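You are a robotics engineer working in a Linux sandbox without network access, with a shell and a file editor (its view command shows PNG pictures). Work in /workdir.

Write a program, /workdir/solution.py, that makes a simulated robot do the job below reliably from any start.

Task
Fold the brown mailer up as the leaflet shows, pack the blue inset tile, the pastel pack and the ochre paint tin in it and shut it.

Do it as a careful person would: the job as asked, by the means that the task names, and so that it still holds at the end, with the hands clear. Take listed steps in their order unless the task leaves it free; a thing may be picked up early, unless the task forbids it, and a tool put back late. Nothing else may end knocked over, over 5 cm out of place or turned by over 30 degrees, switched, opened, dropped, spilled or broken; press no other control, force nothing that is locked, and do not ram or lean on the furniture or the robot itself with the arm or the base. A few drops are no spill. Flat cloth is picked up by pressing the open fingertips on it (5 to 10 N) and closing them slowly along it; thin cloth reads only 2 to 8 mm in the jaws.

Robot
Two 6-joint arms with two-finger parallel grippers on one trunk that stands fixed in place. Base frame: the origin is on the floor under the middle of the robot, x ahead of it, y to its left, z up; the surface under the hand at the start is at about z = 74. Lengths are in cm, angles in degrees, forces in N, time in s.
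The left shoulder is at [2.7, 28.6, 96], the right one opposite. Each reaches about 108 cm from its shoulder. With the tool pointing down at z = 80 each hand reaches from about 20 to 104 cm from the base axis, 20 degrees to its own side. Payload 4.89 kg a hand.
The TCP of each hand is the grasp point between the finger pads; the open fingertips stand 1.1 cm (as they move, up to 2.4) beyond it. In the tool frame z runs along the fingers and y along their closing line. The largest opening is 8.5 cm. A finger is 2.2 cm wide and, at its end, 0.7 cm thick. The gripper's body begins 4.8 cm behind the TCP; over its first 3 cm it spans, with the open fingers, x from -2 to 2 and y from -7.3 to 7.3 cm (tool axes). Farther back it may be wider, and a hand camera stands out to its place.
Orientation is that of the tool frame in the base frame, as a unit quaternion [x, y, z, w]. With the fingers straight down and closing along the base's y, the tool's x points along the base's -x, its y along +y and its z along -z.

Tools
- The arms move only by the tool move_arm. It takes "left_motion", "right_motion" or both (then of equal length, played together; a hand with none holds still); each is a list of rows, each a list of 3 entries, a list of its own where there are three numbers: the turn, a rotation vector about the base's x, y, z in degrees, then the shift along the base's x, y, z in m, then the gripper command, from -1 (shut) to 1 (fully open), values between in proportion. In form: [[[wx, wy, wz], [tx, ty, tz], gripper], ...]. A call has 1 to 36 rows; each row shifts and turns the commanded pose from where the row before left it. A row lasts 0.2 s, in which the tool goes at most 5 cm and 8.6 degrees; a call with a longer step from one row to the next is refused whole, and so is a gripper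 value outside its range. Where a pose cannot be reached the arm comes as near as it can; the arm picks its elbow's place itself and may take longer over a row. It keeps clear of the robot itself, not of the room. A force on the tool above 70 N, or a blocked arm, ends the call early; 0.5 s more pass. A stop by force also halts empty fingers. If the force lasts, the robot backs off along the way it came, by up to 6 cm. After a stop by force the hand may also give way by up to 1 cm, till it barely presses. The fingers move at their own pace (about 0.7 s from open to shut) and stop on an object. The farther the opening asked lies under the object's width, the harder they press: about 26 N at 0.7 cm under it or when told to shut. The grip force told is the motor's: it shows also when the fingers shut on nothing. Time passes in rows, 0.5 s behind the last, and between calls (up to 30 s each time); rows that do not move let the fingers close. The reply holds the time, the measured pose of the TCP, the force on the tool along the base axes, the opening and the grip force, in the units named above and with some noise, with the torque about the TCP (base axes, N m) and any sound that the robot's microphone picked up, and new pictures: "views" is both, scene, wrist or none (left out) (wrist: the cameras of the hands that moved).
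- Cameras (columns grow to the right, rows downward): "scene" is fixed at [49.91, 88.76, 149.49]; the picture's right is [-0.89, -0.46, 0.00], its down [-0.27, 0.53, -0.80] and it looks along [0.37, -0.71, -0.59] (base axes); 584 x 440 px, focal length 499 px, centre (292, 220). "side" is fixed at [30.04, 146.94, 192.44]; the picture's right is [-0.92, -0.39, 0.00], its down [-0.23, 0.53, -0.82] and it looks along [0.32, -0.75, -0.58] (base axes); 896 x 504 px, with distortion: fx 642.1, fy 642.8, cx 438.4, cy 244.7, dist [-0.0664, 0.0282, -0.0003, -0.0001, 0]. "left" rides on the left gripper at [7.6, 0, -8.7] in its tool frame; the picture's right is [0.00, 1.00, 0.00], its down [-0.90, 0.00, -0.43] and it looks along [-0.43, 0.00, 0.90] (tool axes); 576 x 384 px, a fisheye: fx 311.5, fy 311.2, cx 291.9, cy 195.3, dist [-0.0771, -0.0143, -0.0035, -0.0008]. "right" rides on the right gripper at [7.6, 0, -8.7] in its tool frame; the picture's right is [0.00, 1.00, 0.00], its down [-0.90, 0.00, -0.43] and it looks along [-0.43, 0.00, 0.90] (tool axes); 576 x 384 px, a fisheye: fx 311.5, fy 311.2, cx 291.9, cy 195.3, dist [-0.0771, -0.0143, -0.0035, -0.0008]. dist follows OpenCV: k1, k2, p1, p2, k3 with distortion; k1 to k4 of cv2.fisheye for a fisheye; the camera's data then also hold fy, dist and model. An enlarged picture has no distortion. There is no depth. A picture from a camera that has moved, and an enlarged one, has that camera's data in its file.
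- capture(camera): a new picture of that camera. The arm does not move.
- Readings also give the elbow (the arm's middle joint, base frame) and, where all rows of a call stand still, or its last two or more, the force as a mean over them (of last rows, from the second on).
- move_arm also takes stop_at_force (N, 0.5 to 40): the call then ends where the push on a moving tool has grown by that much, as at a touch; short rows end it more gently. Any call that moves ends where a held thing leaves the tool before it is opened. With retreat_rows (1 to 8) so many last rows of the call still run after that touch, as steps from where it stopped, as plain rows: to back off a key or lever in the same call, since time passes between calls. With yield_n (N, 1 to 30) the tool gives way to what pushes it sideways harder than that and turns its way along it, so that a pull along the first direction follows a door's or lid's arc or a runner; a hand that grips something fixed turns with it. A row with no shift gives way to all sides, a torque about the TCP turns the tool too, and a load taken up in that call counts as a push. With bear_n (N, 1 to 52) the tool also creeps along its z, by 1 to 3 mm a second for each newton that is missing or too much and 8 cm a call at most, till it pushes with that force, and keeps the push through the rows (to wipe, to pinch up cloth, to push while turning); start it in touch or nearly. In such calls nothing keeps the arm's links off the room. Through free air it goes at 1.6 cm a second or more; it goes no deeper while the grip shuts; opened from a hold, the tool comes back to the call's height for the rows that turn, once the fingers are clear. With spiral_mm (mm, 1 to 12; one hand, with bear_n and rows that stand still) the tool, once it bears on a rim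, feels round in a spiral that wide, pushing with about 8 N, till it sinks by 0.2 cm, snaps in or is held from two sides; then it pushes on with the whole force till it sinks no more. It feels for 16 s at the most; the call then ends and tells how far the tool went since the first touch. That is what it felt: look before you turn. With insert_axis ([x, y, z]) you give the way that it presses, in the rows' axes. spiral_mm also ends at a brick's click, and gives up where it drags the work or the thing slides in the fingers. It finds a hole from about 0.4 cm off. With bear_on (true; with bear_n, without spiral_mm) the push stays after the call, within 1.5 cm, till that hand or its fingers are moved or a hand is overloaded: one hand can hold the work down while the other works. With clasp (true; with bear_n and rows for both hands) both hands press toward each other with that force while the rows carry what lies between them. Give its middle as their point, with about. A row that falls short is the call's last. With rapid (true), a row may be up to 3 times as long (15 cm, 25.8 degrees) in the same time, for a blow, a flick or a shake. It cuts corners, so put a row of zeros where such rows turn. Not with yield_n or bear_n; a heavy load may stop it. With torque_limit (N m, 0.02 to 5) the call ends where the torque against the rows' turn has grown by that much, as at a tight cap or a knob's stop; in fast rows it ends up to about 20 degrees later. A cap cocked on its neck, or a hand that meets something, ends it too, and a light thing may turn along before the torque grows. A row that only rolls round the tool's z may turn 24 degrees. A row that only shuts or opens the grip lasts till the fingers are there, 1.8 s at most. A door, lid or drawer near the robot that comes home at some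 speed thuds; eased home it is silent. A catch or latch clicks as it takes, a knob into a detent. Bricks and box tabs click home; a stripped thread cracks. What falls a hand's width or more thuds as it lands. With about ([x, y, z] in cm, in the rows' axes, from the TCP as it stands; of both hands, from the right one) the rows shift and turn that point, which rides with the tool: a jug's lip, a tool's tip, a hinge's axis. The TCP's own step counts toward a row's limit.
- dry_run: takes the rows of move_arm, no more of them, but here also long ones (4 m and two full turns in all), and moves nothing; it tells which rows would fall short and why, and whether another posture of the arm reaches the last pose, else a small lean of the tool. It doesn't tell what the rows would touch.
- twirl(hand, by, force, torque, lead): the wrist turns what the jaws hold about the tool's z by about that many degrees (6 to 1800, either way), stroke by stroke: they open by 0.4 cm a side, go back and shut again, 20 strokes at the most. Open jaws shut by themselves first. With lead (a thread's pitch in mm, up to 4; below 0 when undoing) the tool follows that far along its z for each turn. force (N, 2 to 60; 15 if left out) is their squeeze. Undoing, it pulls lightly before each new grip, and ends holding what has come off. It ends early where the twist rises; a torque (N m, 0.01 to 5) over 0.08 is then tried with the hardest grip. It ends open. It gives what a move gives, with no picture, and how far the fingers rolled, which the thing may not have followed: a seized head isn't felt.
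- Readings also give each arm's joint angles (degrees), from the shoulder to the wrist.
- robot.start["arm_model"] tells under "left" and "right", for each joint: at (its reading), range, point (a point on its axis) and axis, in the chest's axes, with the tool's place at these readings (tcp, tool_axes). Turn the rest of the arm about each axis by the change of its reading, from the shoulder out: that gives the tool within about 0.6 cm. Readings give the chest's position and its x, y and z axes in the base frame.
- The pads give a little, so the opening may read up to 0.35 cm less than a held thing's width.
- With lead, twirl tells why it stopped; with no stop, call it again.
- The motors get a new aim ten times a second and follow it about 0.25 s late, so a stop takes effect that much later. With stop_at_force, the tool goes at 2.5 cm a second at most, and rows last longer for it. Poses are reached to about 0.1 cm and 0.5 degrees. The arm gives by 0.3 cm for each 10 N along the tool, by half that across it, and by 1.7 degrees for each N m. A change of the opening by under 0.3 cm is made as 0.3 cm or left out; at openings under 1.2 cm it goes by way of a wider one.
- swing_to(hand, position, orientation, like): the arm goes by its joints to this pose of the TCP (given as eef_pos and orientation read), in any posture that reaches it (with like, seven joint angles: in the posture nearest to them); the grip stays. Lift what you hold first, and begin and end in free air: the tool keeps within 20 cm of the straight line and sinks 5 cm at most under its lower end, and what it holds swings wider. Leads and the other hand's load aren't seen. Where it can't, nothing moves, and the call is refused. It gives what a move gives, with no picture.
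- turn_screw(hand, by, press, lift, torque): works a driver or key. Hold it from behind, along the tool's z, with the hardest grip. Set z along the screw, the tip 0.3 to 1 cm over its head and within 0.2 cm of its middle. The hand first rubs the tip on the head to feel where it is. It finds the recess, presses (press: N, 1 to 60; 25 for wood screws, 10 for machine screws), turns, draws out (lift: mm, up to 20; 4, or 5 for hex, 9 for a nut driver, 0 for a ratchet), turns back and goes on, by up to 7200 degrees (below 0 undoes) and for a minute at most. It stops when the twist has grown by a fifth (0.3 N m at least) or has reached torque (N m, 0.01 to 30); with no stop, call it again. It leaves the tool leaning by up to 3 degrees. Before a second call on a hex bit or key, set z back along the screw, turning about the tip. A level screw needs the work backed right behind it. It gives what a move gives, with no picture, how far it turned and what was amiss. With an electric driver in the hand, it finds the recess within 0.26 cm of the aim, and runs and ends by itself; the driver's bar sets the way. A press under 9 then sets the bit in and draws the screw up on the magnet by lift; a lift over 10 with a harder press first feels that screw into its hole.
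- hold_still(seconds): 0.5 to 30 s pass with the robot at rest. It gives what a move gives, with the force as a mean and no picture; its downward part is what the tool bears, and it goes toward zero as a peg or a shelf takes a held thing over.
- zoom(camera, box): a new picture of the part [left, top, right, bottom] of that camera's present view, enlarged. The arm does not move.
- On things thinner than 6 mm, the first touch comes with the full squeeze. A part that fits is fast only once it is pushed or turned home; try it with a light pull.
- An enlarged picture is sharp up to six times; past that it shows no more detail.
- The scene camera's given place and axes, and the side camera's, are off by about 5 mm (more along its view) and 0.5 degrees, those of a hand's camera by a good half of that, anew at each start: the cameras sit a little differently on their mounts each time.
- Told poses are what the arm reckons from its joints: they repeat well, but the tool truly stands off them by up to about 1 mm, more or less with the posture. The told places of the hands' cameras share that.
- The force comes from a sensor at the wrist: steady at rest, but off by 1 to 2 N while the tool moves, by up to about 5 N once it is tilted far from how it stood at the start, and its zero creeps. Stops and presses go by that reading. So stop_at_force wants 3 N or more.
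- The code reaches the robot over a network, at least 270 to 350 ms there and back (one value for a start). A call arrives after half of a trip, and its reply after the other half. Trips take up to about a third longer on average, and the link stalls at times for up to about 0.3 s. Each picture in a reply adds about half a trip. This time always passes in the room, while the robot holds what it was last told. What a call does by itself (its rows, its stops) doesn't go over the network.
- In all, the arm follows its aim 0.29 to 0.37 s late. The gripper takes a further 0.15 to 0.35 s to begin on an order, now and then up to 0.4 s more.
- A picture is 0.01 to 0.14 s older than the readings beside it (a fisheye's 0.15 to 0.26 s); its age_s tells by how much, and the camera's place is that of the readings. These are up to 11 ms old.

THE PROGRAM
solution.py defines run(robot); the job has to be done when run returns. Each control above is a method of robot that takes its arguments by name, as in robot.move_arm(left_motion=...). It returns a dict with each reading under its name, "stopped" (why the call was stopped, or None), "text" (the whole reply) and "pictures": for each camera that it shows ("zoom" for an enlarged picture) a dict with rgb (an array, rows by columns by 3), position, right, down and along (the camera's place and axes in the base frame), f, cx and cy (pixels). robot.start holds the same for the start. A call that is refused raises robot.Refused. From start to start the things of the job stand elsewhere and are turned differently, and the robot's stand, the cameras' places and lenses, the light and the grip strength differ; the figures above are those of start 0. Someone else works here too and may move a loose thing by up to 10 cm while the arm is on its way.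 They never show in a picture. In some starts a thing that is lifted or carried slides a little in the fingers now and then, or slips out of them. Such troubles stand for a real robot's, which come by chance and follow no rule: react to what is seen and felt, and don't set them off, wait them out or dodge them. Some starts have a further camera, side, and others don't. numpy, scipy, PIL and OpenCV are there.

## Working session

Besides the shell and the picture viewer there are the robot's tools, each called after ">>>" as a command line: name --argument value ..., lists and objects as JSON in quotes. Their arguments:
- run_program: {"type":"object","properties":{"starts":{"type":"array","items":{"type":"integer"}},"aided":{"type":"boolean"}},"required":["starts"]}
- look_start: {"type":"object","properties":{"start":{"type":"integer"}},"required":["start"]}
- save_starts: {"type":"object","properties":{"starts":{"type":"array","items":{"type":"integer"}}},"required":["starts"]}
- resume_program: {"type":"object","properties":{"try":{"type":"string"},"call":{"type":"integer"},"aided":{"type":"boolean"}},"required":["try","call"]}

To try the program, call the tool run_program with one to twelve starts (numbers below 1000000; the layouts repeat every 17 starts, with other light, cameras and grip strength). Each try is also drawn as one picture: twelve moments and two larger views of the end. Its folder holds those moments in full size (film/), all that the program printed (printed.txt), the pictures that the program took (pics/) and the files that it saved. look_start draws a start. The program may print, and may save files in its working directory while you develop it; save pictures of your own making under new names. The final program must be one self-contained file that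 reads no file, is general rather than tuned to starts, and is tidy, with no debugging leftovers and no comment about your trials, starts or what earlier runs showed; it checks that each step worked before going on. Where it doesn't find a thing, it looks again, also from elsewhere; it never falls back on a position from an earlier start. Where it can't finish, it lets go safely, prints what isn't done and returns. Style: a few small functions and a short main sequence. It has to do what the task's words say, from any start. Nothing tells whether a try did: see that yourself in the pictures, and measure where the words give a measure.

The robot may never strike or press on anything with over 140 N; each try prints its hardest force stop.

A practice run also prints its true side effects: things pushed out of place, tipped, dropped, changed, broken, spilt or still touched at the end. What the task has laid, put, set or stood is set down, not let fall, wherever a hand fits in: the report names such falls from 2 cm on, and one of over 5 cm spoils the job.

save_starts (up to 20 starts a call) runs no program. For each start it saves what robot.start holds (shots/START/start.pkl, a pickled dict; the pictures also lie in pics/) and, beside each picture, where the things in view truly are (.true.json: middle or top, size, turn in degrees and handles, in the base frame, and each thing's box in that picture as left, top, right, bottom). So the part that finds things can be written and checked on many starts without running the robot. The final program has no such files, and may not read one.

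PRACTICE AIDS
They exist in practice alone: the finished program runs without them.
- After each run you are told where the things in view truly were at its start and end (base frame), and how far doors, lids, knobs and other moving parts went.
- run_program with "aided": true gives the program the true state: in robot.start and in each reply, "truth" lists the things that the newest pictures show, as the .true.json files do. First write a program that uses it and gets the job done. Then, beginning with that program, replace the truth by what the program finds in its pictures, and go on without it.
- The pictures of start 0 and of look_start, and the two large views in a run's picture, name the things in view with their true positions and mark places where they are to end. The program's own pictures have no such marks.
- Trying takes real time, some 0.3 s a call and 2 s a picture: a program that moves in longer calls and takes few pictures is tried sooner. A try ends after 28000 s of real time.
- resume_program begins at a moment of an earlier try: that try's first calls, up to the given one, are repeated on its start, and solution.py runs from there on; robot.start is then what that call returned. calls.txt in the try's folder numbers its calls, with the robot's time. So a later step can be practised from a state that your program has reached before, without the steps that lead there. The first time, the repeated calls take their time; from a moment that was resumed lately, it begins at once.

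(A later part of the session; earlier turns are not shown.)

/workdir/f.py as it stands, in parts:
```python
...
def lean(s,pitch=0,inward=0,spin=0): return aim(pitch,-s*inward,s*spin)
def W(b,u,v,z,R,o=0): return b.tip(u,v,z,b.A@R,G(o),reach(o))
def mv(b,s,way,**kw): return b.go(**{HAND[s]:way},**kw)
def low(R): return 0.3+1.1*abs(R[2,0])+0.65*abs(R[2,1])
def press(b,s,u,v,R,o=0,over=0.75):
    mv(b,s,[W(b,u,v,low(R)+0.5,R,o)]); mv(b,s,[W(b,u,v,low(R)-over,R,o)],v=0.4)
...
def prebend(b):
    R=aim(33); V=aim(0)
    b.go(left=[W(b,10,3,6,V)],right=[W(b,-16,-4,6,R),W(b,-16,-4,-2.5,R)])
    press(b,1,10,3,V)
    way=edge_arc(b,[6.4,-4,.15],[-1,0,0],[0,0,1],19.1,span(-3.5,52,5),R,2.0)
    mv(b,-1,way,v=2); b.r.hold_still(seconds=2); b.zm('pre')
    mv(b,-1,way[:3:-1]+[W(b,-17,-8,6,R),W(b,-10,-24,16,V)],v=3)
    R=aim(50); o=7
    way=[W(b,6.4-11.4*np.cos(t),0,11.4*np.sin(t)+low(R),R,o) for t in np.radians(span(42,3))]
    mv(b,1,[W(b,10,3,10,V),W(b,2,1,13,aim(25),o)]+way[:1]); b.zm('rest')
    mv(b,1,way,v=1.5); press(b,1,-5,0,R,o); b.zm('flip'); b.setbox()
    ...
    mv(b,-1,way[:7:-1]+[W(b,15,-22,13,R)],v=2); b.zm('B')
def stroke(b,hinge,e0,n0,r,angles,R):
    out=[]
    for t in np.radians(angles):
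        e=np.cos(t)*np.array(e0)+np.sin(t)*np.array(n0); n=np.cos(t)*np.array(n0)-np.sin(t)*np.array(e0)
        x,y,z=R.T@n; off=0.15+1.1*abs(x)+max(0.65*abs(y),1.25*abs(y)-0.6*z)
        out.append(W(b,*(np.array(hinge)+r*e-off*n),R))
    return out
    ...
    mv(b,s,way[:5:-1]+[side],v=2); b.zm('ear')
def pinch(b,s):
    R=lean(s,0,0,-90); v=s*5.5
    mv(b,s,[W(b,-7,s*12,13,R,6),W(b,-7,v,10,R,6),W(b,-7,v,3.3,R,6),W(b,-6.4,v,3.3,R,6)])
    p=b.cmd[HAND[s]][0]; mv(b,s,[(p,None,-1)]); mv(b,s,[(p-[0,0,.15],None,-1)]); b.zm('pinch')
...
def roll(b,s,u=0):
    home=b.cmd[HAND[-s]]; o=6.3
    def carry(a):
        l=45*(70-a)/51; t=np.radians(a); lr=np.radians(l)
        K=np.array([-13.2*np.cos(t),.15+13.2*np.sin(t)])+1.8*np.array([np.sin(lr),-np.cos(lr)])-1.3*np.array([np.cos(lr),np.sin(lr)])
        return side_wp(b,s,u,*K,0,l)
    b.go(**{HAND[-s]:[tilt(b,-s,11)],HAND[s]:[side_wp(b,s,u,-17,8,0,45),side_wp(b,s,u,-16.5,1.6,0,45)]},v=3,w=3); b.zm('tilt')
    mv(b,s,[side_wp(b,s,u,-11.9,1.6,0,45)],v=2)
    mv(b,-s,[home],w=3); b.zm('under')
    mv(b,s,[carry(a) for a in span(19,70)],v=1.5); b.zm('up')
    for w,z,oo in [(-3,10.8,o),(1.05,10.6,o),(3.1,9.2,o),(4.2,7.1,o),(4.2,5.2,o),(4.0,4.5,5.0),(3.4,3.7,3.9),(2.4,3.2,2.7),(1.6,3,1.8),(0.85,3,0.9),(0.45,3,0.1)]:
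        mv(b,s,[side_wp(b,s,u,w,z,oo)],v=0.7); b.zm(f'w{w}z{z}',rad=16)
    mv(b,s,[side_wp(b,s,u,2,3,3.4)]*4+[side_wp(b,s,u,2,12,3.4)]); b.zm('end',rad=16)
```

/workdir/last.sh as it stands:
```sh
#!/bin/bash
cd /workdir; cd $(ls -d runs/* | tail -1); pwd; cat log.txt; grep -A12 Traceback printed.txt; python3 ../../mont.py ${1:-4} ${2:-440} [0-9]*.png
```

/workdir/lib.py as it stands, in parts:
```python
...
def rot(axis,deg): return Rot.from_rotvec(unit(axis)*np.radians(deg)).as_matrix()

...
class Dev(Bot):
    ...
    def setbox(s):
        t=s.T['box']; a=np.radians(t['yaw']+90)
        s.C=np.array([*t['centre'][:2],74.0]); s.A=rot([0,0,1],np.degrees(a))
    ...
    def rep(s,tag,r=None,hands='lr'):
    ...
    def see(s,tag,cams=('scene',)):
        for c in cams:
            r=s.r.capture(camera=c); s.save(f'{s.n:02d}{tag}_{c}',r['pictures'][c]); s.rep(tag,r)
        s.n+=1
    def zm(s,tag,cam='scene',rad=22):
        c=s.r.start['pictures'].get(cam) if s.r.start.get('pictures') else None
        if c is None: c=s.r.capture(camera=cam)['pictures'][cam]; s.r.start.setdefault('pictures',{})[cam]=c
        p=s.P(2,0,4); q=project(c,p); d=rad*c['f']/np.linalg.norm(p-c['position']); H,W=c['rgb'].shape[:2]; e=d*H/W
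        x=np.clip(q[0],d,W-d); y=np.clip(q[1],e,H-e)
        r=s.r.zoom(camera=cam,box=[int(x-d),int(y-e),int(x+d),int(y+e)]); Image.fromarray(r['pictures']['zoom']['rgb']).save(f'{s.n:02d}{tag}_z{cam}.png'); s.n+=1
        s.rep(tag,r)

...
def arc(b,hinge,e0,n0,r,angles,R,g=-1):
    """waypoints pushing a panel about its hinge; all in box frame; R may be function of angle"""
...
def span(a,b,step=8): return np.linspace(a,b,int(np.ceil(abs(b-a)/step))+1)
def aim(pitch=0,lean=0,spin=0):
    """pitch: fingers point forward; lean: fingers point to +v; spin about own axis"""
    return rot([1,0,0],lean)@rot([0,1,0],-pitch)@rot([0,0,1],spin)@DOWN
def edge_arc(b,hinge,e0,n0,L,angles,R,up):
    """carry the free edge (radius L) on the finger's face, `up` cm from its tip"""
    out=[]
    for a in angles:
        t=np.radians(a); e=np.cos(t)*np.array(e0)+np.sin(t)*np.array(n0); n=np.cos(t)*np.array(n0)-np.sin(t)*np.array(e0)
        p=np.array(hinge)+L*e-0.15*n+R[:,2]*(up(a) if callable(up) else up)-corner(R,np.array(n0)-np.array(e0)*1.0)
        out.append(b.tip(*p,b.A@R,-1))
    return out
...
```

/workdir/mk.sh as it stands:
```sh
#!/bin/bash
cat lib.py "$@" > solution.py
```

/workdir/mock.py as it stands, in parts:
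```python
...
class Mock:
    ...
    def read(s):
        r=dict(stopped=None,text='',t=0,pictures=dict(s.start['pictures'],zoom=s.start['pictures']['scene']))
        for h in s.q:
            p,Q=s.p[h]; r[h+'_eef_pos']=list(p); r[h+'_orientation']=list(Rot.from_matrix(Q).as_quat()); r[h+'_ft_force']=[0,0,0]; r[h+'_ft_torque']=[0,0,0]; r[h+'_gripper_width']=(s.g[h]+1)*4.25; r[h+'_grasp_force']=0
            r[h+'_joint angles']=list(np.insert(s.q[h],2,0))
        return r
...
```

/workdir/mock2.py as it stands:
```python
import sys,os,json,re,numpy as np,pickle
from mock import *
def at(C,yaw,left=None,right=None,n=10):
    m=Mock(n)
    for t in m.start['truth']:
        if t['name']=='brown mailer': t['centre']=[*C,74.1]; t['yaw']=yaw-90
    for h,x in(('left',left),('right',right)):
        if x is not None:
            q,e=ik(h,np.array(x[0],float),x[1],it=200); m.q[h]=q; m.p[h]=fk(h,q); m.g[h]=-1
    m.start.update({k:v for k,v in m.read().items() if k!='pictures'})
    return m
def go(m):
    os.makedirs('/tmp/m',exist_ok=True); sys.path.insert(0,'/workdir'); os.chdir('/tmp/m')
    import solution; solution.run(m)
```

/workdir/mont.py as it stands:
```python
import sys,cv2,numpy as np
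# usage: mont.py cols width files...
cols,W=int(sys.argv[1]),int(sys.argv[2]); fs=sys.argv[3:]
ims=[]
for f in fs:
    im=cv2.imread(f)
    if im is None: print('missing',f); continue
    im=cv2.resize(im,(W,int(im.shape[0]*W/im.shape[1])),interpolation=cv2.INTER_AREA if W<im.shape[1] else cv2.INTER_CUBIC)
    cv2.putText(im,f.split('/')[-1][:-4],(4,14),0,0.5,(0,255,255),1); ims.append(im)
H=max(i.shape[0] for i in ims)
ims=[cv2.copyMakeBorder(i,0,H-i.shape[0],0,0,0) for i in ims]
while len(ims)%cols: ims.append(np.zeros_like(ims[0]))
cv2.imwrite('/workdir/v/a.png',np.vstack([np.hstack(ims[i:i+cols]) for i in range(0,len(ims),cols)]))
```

>>> resume_program --try "runs/020_start10" --call 31 --aided true

```text
start 10: the program ran to its end; ended at 119 s after 22 calls; force stops 0; side effects: none; picture: runs/023_start10/film.png
truly, at the start (base frame, cm): brown mailer middle [69.8, -6.6, 74.1], turned -85.0 degrees; blue inset tile middle [67.7, 30.1, 74.8], turned -88.0 degrees; brown mailer inside top [70.2, -6.6, 74.3], turned -85.0 degrees; pastel pack middle [71.6, -40.9, 74.8], turned -16.0 degrees; ochre paint tin middle [91.8, -38.0, 74.8], turned -88.0 degrees; brown mailer left inner wall middle [67.9, 13.7, 74.1], turned to 0.0 degrees (shut 90.0, open 0.0); brown mailer left front ear middle [59.2, 5.3, 74.1], turned to -0.0 degrees (shut 90.0, open 0.0); brown mailer left wall top middle [68.2, 10.3, 74.1], turned to 0.0 degrees (shut 90.0, open 0.0); brown mailer left outer wall middle [68.5, 6.8, 74.1], turned to 0.0 degrees (shut 90.0, open 0.0); brown mailer right inner wall middle [71.6, -27.0, 74.1], turned to 0.0 degrees (shut 90.0, open 0.0); brown mailer left back ear middle [78.0, 7.0, 74.1], turned to 0.0 degrees (shut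 90.0, open 0.0); brown mailer right wall top middle [71.3, -23.6, 74.1], turned to 0.0 degrees (shut 90.0, open 0.0); brown mailer right front ear middle [61.5, -20.3, 74.1], turned to -0.0 degrees (shut 90.0, open 0.0); brown mailer front wall middle [60.3, -7.5, 74.1], turned to 0.0 degrees (shut 90.0, open 0.0); brown mailer right outer wall middle [71.0, -20.1, 74.1], turned to 0.0 degrees (shut 90.0, open 0.0); brown mailer right back ear middle [80.3, -18.6, 74.1], turned to 0.0 degrees (shut 90.0, open 0.0)
truly, at the end (base frame, cm): brown mailer middle [60.5, 2.7, 74.2], turned -126.0 degrees; blue inset tile middle [67.7, 30.1, 74.8], turned -88.0 degrees; brown mailer inside top [60.8, 2.5, 74.3], turned -126.0 degrees; pastel pack middle [71.6, -40.9, 74.8], turned -16.0 degrees; ochre paint tin middle [91.8, -38.0, 74.8], turned -88.0 degrees; brown mailer tuck flap middle [74.7, -7.5, 92.7], turned to -0.0 degrees (shut 90.0, open 0.0); brown mailer lid middle [71.0, -4.8, 84.9], turned to 0.7 degrees (shut 90.0, open 0.0); brown mailer front wall middle [52.8, 8.3, 74.2], turned to 0.9 degrees (shut 90.0, open 0.0); brown mailer right lid wing middle [64.2, -14.2, 85.0], turned to 1.4 degrees (shut 90.0, open 0.0); brown mailer left front ear middle [60.4, 18.7, 74.2], turned to 0.1 degrees (shut 90.0, open 0.0); brown mailer back wall middle [67.1, -2.0, 76.9], turned to 58.6 degrees (shut 90.0, open 0.0); brown mailer right back ear middle [59.5, -12.4, 76.7], turned to 0.0 degrees (shut 90.0, open 0.0); brown mailer left lid wing middle [77.8, 4.6, 85.0], turned to 0.2 degrees (shut 90.0, open 0.0); brown mailer right front ear middle [45.4, -2.2, 74.2], turned to 0.1 degrees (shut 90.0, open 0.0); brown mailer left outer wall middle [68.4, 13.7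, 74.2], turned to 0.0 degrees (shut 90.0, open 0.0); brown mailer left wall top middle [70.4, 16.5, 74.2], turned to 0.2 degrees (shut 90.0, open 0.0)
truly, parts that move: brown mailer left inner wall turns from 90 (shut) to 0 (open) degrees: 0 at the start, 0 to 0 on the way, -0 at the end; brown mailer left front ear turns from 90 (shut) to 0 (open) degrees: -0 at the start, -0 to 0.1 on the way, 0.1 at the end; brown mailer left wall top turns from 90 (shut) to 0 (open) degrees: 0 at the start, 0 to 0.3 on the way, 0.2 at the end; brown mailer left outer wall turns from 90 (shut) to 0 (open) degrees: 0 at the start, 0 to 1.5 on the way, 0 at the end; brown mailer right inner wall turns from 90 (shut) to 0 (open) degrees: 0 at the start, 0 to 0 on the way, -0 at the end; brown mailer left back ear turns from 90 (shut) to 0 (open) degrees: 0 at the start, 0 to 0.1 on the way, 0.1 at the end; brown mailer right wall top turns from 90 (shut) to 0 (open) degrees: 0 at the start, 0 to 0.3 on the way, 0.2 at the end; brown mailer right front ear turns from 90 (shut) to 0 (open) degrees: -0 at the start, -0 to 0.1 on the way, 0.1 at the end
```

```bash
cd /workdir && ./last.sh 4 330
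```

```text
/workdir/runs/023_start10
x B=122 LID=6 wR=8 box[6.4, -0.3, 0.2] 1 t0 | l[1.2 -0.2 1.1] F[-3.5 0.4 19.4] w6.91 r[8.4 -9.9 8.7] F[1.0 1.8 1.5]
      ! stopped in row 4 (left hand): the held thing left the tool; the commanded pose is now the measured one
   (resume)
free B=62 LID=1 wR=2 box[-6.3, 4.6, 0.1] -32 t0 | l[-17.0 19.9 9.0] F[-0.6 -1.1 -1.4] w7.07 r[1.8 -9.6 8.7] F[0.4 2.7 -0.4]
B145  box[-6.6, 5.7, 0.1] -35 t0 | l[-17.0 20.0 9.0] F[-0.5 -1.0 -1.2] w7.07 r[0.4 -9.3 5.9] F[0.2 2.0 -0.5]
B160 B=60 box[-6.8, 6.5, 0.2] -36 t0 | l[-17.0 20.0 9.0] F[-0.3 -1.0 -1.5] w7.07 r[-0.7 -9.3 4.0] F[0.1 2.1 -0.3]
back B=59 box[-6.8, 6.7, 0.2] -36 t0 | l[-17.0 20.0 9.0] F[-0.8 -1.0 -1.3] w7.07 r[9.8 -9.3 8.5] F[0.3 2.1 0.0]
B170  box[-6.8, 7.0, 0.2] -37 t0 | l[-17.0 20.0 9.0] F[-0.6 -0.8 -1.1] w7.07 r[-1.3 -9.3 2.7] F[0.3 1.7 -0.3]
back  box[-6.8, 7.1, 0.2] -37 t0 | l[-17.0 20.0 9.0] F[-0.3 -0.6 -1.2] w7.07 r[9.8 -9.3 8.5] F[-0.2 2.4 -0.4]
back  box[-6.8, 7.1, 0.2] -37 t0 | l[-17.0 20.0 9.0] F[-0.3 -0.9 -0.8] w7.07 r[9.9 -9.3 8.6] F[0.0 2.5 -0.1]
```

```bash
cd /workdir && python3 - <<'EOF'
s=open('f.py').read()
i=s.index("    R=aim(50); o=7"); j=s.index("def stroke")
s=s[:i]+'''    mv(b,1,[W(b,10,3,10,V),W(b,2,-1,13,aim(30))]); b.zm('rest')
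def flip(b):
    def at(a):
        R=aim(np.interp(a,[5,30],[70,45])); t=np.radians(a)
        return W(b,6.4-11.3*np.cos(t),-4,11.3*np.sin(t)+low(R),R)
    mv(b,1,[at(42)]); mv(b,1,[at(a) for a in span(42,3)],v=1.5); press(b,1,-4.9,-4,aim(70),0,1.0); b.zm('flip'); b.setbox()
def back_wall(b,top=161):
    def at(a):
        R=lean(-1,0,np.interp(a,[135,152],[58,35]),90); t=np.radians(a)
        e=np.array([np.cos(t),0,np.sin(t)]); m=np.array([np.sin(t),0,-np.cos(t)])
        r=np.interp(a,[100,128,150],[14.5,9,8]); v=np.interp(a,[100,128],[-12.3,-9.3])
        return W(b,*(np.array([6.4,v,.15])+r*e+(1.3+1.3*max(0,np.cos(t)))*m),R)
    R=lean(-1,0,58,90)
    mv(b,-1,[W(b,14,-22,12,R),W(b,21,-19,4,R),at(20)])
    for i,j in((20,75),(75,128),(128,148),(148,top)):
        mv(b,-1,[at(a) for a in span(i,j,6)],v=2 if j<140 else 1); b.zm('B')
    b.r.hold_still(seconds=7); b.zm('held')
    mv(b,-1,[at(a) for a in span(top,75,6)]+[W(b,15,-22,13,R)],v=2); b.zm('B')
'''+s[j:]
open('f.py','w').write(s)
EOF
cat > t.py <<'EOF'
def run(robot):
    b=Dev(robot); b.see('x',['scene']); b.C=np.array([67.5,-4.2,74]); b.A=rot([0,0,1],1)
    flip(b); back_wall(b)
EOF
./mk.sh f.py t.py; python3 -c "
from mock2 import *
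go(at((67.4,-4.3),1,([64,-4,85],aim(50)),([57,-28,92],aim(0))))" 2>&1 | cut -c1-250; sed -n 14,25p runs/020_start10/calls.txt
```

```text
call 4 line [197, 173, 170, 41] {'left table': (0.7, (3, 'link'))}
call 5 line [254, 205, 170, 41] {'left table': (0.7, (0, 'link'))}
call 6 line [254, 207, 170, 41] {'left table': (0.7, (0, 'link'))}
call 7 line [254, 207, 170, 41] {'left table': (0.7, (0, 'link'))}
call 8 line [254, 207, 170, 41] {'left table': (0.7, (0, 'link'))}
call 9 line [254, 207, 170, 41] {'left table': (0.7, (0, 'link'))}
call 10 line [254, 209, 170, 41] {'left table': (0.7, (0, 'link'))}
14 21.8 s move_arm
15 25.6 s move_arm
16 28.3 s hold_still
17 28.6 s zoom
18 34.7 s move_arm
19 37.9 s move_arm
20 38.2 s zoom
21 41.7 s move_arm
22 42.8 s move_arm
23 45.7 s move_arm
24 46.0 s zoom
25 51.9 s move_arm
```

>>> resume_program --try "runs/020_start10" --call 20 --aided true

```text
start 10: the program ran to its end; ended at 80 s after 20 calls; force stops 0; side effects: order box is still touched; picture: runs/024_start10/film.png
truly, at the start (base frame, cm): brown mailer middle [69.8, -6.6, 74.1], turned -85.0 degrees; blue inset tile middle [67.7, 30.1, 74.8], turned -88.0 degrees; brown mailer inside top [70.2, -6.6, 74.3], turned -85.0 degrees; pastel pack middle [71.6, -40.9, 74.8], turned -16.0 degrees; ochre paint tin middle [91.8, -38.0, 74.8], turned -88.0 degrees; brown mailer left inner wall middle [67.9, 13.7, 74.1], turned to 0.0 degrees (shut 90.0, open 0.0); brown mailer left front ear middle [59.2, 5.3, 74.1], turned to -0.0 degrees (shut 90.0, open 0.0); brown mailer left wall top middle [68.2, 10.3, 74.1], turned to 0.0 degrees (shut 90.0, open 0.0); brown mailer left outer wall middle [68.5, 6.8, 74.1], turned to 0.0 degrees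 (shut 90.0, open 0.0); brown mailer right inner wall middle [71.6, -27.0, 74.1], turned to 0.0 degrees (shut 90.0, open 0.0); brown mailer left back ear middle [78.0, 7.0, 74.1], turned to 0.0 degrees (shut 90.0, open 0.0); brown mailer right wall top middle [71.3, -23.6, 74.1], turned to 0.0 degrees (shut 90.0, open 0.0); brown mailer right front ear middle [61.5, -20.3, 74.1], turned to -0.0 degrees (shut 90.0, open 0.0); brown mailer front wall middle [60.3, -7.5, 74.1], turned to 0.0 degrees (shut 90.0, open 0.0); brown mailer right outer wall middle [71.0, -20.1, 74.1], turned to 0.0 degrees (shut 90.0, open 0.0); brown mailer right back ear middle [80.3, -18.6, 74.1], turned to 0.0 degrees (shut 90.0, open 0.0)
truly, at the end (base frame, cm): brown mailer middle [67.4, -4.3, 74.1], turned -89.0 degrees; blue inset tile middle [67.7, 30.1, 74.8], turned -88.0 degrees; brown mailer inside top [67.8, -4.3, 74.3], turned -89.0 degrees; pastel pack middle [71.6, -40.9, 74.8], turned -16.0 degrees; ochre paint tin middle [91.8, -38.0, 74.8], turned -88.0 degrees; brown mailer front wall middle [57.8, -4.5, 74.2], turned to 1.3 degrees (shut 90.0, open 0.0); brown mailer right front ear middle [58.2, -17.3, 74.2], turned to 0.1 degrees (shut 90.0, open 0.0); brown mailer right outer wall middle [67.7, -17.8, 74.2], turned to 0.2 degrees (shut 90.0, open 0.0); brown mailer back wall middle [73.9, -4.1, 77.3], turned to 88.5 degrees (shut 90.0, open 0.0); brown mailer right wall top middle [67.7, -21.2, 74.2], turned to 0.2 degrees (shut 90.0, open 0.0); brown mailer right lid wing middle [73.6, -15.6, 86.8], turned to 14.3 degrees (shut 90.0, open 0.0); brown mailer right back ear middle [75.1, -16.8, 77.1], turned to -18.7 degrees (shut 90.0, open 0.0); brown mailer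 left front ear middle [57.7, 8.4, 74.2], turned to 0.0 degrees (shut 90.0, open 0.0); brown mailer lid middle [73.9, -4.1, 86.7], turned to 1.5 degrees (shut 90.0, open 0.0); brown mailer right inner wall middle [67.8, -24.7, 74.2], turned to -0.0 degrees (shut 90.0, open 0.0); brown mailer left outer wall middle [67.1, 9.2, 74.2], turned to 0.1 degrees (shut 90.0, open 0.0)
truly, parts that move: brown mailer left inner wall turns from 90 (shut) to 0 (open) degrees: 0 at the start, 0 to 0 on the way, -0 at the end; brown mailer left front ear turns from 90 (shut) to 0 (open) degrees: -0 at the start, -0 to -0 on the way, 0 at the end; brown mailer left wall top turns from 90 (shut) to 0 (open) degrees: 0 at the start, 0 to 0.3 on the way, 0.3 at the end; brown mailer left outer wall turns from 90 (shut) to 0 (open) degrees: 0 at the start, 0 to 1.1 on the way, 0.1 at the end; brown mailer right inner wall turns from 90 (shut) to 0 (open) degrees: 0 at the start, 0 to 0 on the way, -0 at the end; brown mailer left back ear turns from 90 (shut) to 0 (open) degrees: 0 at the start, 0 to 0.1 on the way, 0.1 at the end; brown mailer right wall top turns from 90 (shut) to 0 (open) degrees: 0 at the start, 0 to 0.3 on the way, 0.2 at the end; brown mailer right front ear turns from 90 (shut) to 0 (open) degrees: -0 at the start, -0 to 0.1 on the way, 0.1 at the end
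```

```bash
cd /workdir && ./last.sh 4 330
```

```text
/workdir/runs/024_start10
x B=20 box[6.9, -0.3, 2.4] 1 t21 | l[4.2 -0.1 8.5] F[-0.4 -0.8 -1.6] w7.05 r[-3.3 -24.3 15.7] F[-0.3 -0.5 0.0]
flip   | l[-4.9 -4.0 1.3] F[-1.5 1.7 19.1] r[-10.3 -23.9 15.7] F[0.2 -0.4 0.3]
B B=63 F=4 LID=7 wR=11 box[0.0, 0.0, 0.5] 0 t4 | l[-4.8 -4.0 1.4] F[-1.8 1.2 20.9] r[11.8 -12.3 13.8] F[1.6 2.5 -1.5]
B B=124 F=1 wR=7  | l[-4.8 -3.9 1.3] F[-1.1 1.8 19.3] r[2.0 -9.3 8.2] F[0.5 1.6 1.3]
B B=141 eBR=-12  | l[-4.8 -3.9 1.3] F[-1.2 1.3 19.6] r[0.4 -9.3 5.8] F[1.5 2.7 5.9]
B B=148 LID=9 eBR=-29 wR=29  | l[-4.8 -3.9 1.3] F[-1.2 1.4 19.3] r[-0.4 -9.3 4.5] F[6.6 1.6 7.0]
held B=149 LID=6 eBR=-37  | l[-4.8 -3.9 1.3] F[-1.2 1.4 19.3] r[-0.4 -9.3 4.5] F[6.6 1.6 7.0]
B B=88 LID=2 eBR=-19 wR=14  | l[-4.8 -4.0 1.3] F[-2.1 1.8 19.8] r[15.0 -22.0 13.1] F[0.3 2.9 -0.3]
```

View /workdir/v/a.png

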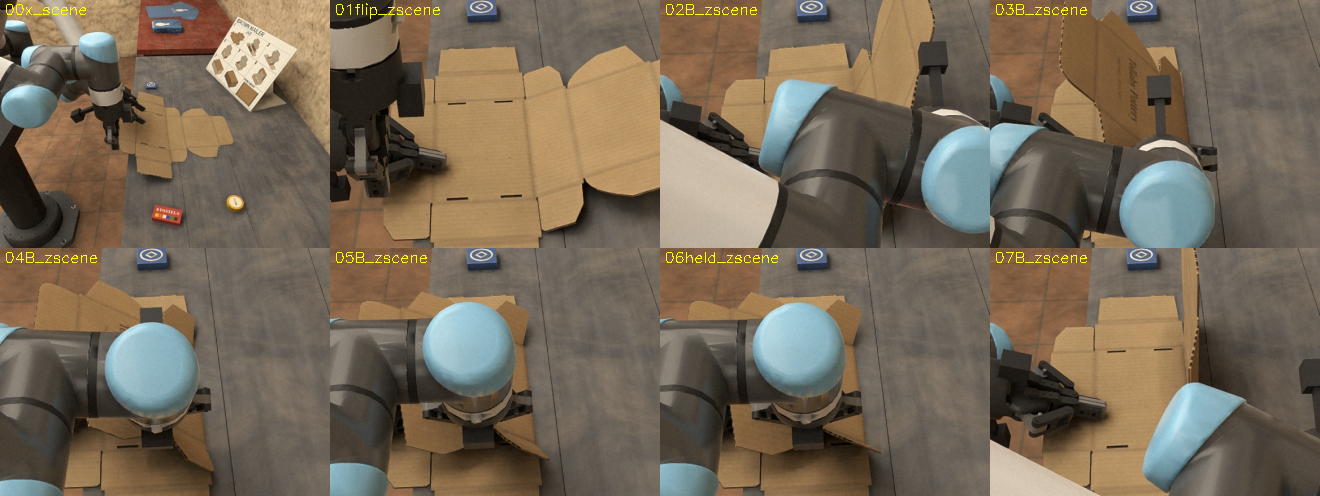

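```bash
cd /workdir && python3 - <<'EOF'
s=open('f.py').read()
i=s.index("def back_wall"); j=s.index("def pinch")
s=s[:i]+'''def back_wall(b,top=158):
    def at(a):
        R=lean(-1,0,np.interp(a,[128,146],[58,30]),90); t=np.radians(a)
        e=np.array([np.cos(t),0,np.sin(t)]); m=np.array([np.sin(t),0,-np.cos(t)])
        r=np.interp(a,[100,128,140],[14.5,8.5,7.3]); v=np.interp(a,[100,125,140],[-12.3,-9.3,-6.5])
        return W(b,*(np.array([6.4,v,.15])+r*e+(1.3+1.3*max(0,np.cos(t)))*m),R)
    R=lean(-1,0,58,90)
    mv(b,-1,[W(b,14,-22,12,R),W(b,21,-19,4,R)]+[at(a) for a in span(20,140,6)],v=2)
    mv(b,-1,[at(a) for a in span(140,top,4)],v=1)
    b.r.hold_still(seconds=7); b.zm('held')
    mv(b,-1,[at(a) for a in span(top,78,6)]+[W(b,15,-22,13,R)],v=2); b.zm('B')
def stroke(b,hinge,e0,n0,r,angles,R):
    out=[]
    for a in angles:
        t=np.radians(a); Q=R(a) if callable(R) else R
        e=np.cos(t)*np.array(e0)+np.sin(t)*np.array(n0); n=np.cos(t)*np.array(n0)-np.sin(t)*np.array(e0)
        x,y,z=Q.T@n; off=0.15+1.1*abs(x)+max(0.65*abs(y),1.25*abs(y)-0.6*z)
        out.append(W(b,*(np.array(hinge)+r*e-off*n),Q))
    return out
def front_wall(b):
    V=lean(1,14,20); R=aim(33); H=([-6.4,-4.5,.15],[-1,0,0],[0,0,1])
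    b.go(left=[W(b,-5,-4,4,aim(65)),W(b,2.2,2.5,4,V)],right=[W(b,-4,-26,14,aim(0)),W(b,-16,-18,8,R)])
    press(b,1,2.2,2.5,V,0,1.0)
    mv(b,-1,[W(b,-16,-4.5,2,R),W(b,-16,-4.5,-2.5,R)]); b.rep('a')
    way=arc(b,*H,4.6,span(50,142),R)
    mv(b,-1,edge_arc(b,*H,6.3,span(-10,48),R,2.0)+way,v=1); b.r.hold_still(seconds=5)
    mv(b,-1,way[:0:-1],v=2); b.zm('F')
def ear(b,s,end,top=155):
    t=np.radians(86 if end>0 else 80); up=np.array([end*np.cos(t),0,np.sin(t)]); n=np.array([-end*np.sin(t),0,np.cos(t)])
    R=(lambda a:lean(s,np.interp(a,[0,70],[0,17]),np.interp(a,[50,120],[52,40]))) if end>0 else lean(s,5,35)
    way=stroke(b,np.array([end*6.4,s*10,.15])+2.2*up,[0,s,0],n,4.2,span(-40 if end>0 else -25,top,11),R)
    R=lean(s,5,45); out=W(b,end*10,s*22,8,R); side=W(b,0,s*22,8,R)
    mv(b,s,[side,out,way[0]]); mv(b,s,way,v=1.5); b.r.hold_still(seconds=4); b.zm('ear')
    mv(b,s,way[:7:-1]+[side],v=2); b.zm('ear')
def straighten(b,s):
    R=lean(s,0,58,90)
    mv(b,s,[W(b,0,s*22,11,R),W(b,12.5,s*20,12,R),W(b,12.5,s*11.5,11,R)]); mv(b,s,[W(b,6.6,s*11.5,11,R)],v=1); b.r.hold_still(seconds=2); b.zm('push')
    mv(b,s,[W(b,10,s*11.5,11,R),W(b,10,s*22,12,R)],v=2); b.zm('rest')
'''+s[j:]
s=s.replace("""for w,z,oo in [(-3,10.8,o),(1.05,10.6,o),(3.1,9.2,o),(4.2,7.1,o),(4.2,5.2,o),(4.0,4.5,5.0),(3.4,3.7,3.9),(2.4,3.2,2.7),(1.6,3,1.8),(0.85,3,0.9),(0.45,3,0.1)]:""","""for w,z,oo in [(-3,10.8,o),(1.05,10.6,o),(3.1,9.2,o),(4.2,7.1,o),(4.2,5.2,o),(4.0,4.5,5.0),(3.4,3.9,4.0),(2.4,3.5,2.8),(1.6,3.3,1.9),(0.85,3.3,1.0),(0.45,3.3,0.1)]:""")
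open('f.py','w').write(s)
EOF
cat > t.py <<'EOF'
def run(robot):
    b=Dev(robot); b.see('x',['scene']); b.setbox()
    back_wall(b); front_wall(b); b.setbox(); ear(b,-1,1); ear(b,-1,-1); b.setbox(); pinch(b,-1); b.setbox()
    mv(b,1,[W(b,2.2,3,10,lean(1,14,20)),W(b,-1,18,12,lean(1,14,20))]); ear(b,1,1); ear(b,1,-1); straighten(b,1); roll(b,1)
EOF
./mk.sh f.py t.py; python3 -c "
from mock2 import *
go(at((67.4,-4.3),1,([60,-8,76.5],aim(70)),([57,-28,92],aim(0))))" 2>&1 | cut -c1-250; sed -n 21,29p runs/024_start10/calls.txt
```

```text
call 9 line [258, 223, 170, 41] {'arms': (2.1, (24, 'cam', 'link'))}
call 10 line [258, 224, 170, 41] {'arms': (2.1, (0, 'cam', 'link'))}
21 38.6 s capture
22 41.0 s move_arm
23 44.1 s move_arm
24 45.3 s move_arm
25 47.0 s move_arm
26 47.3 s capture
27 47.8 s zoom
28 52.8 s move_arm
29 56.0 s move_arm
```

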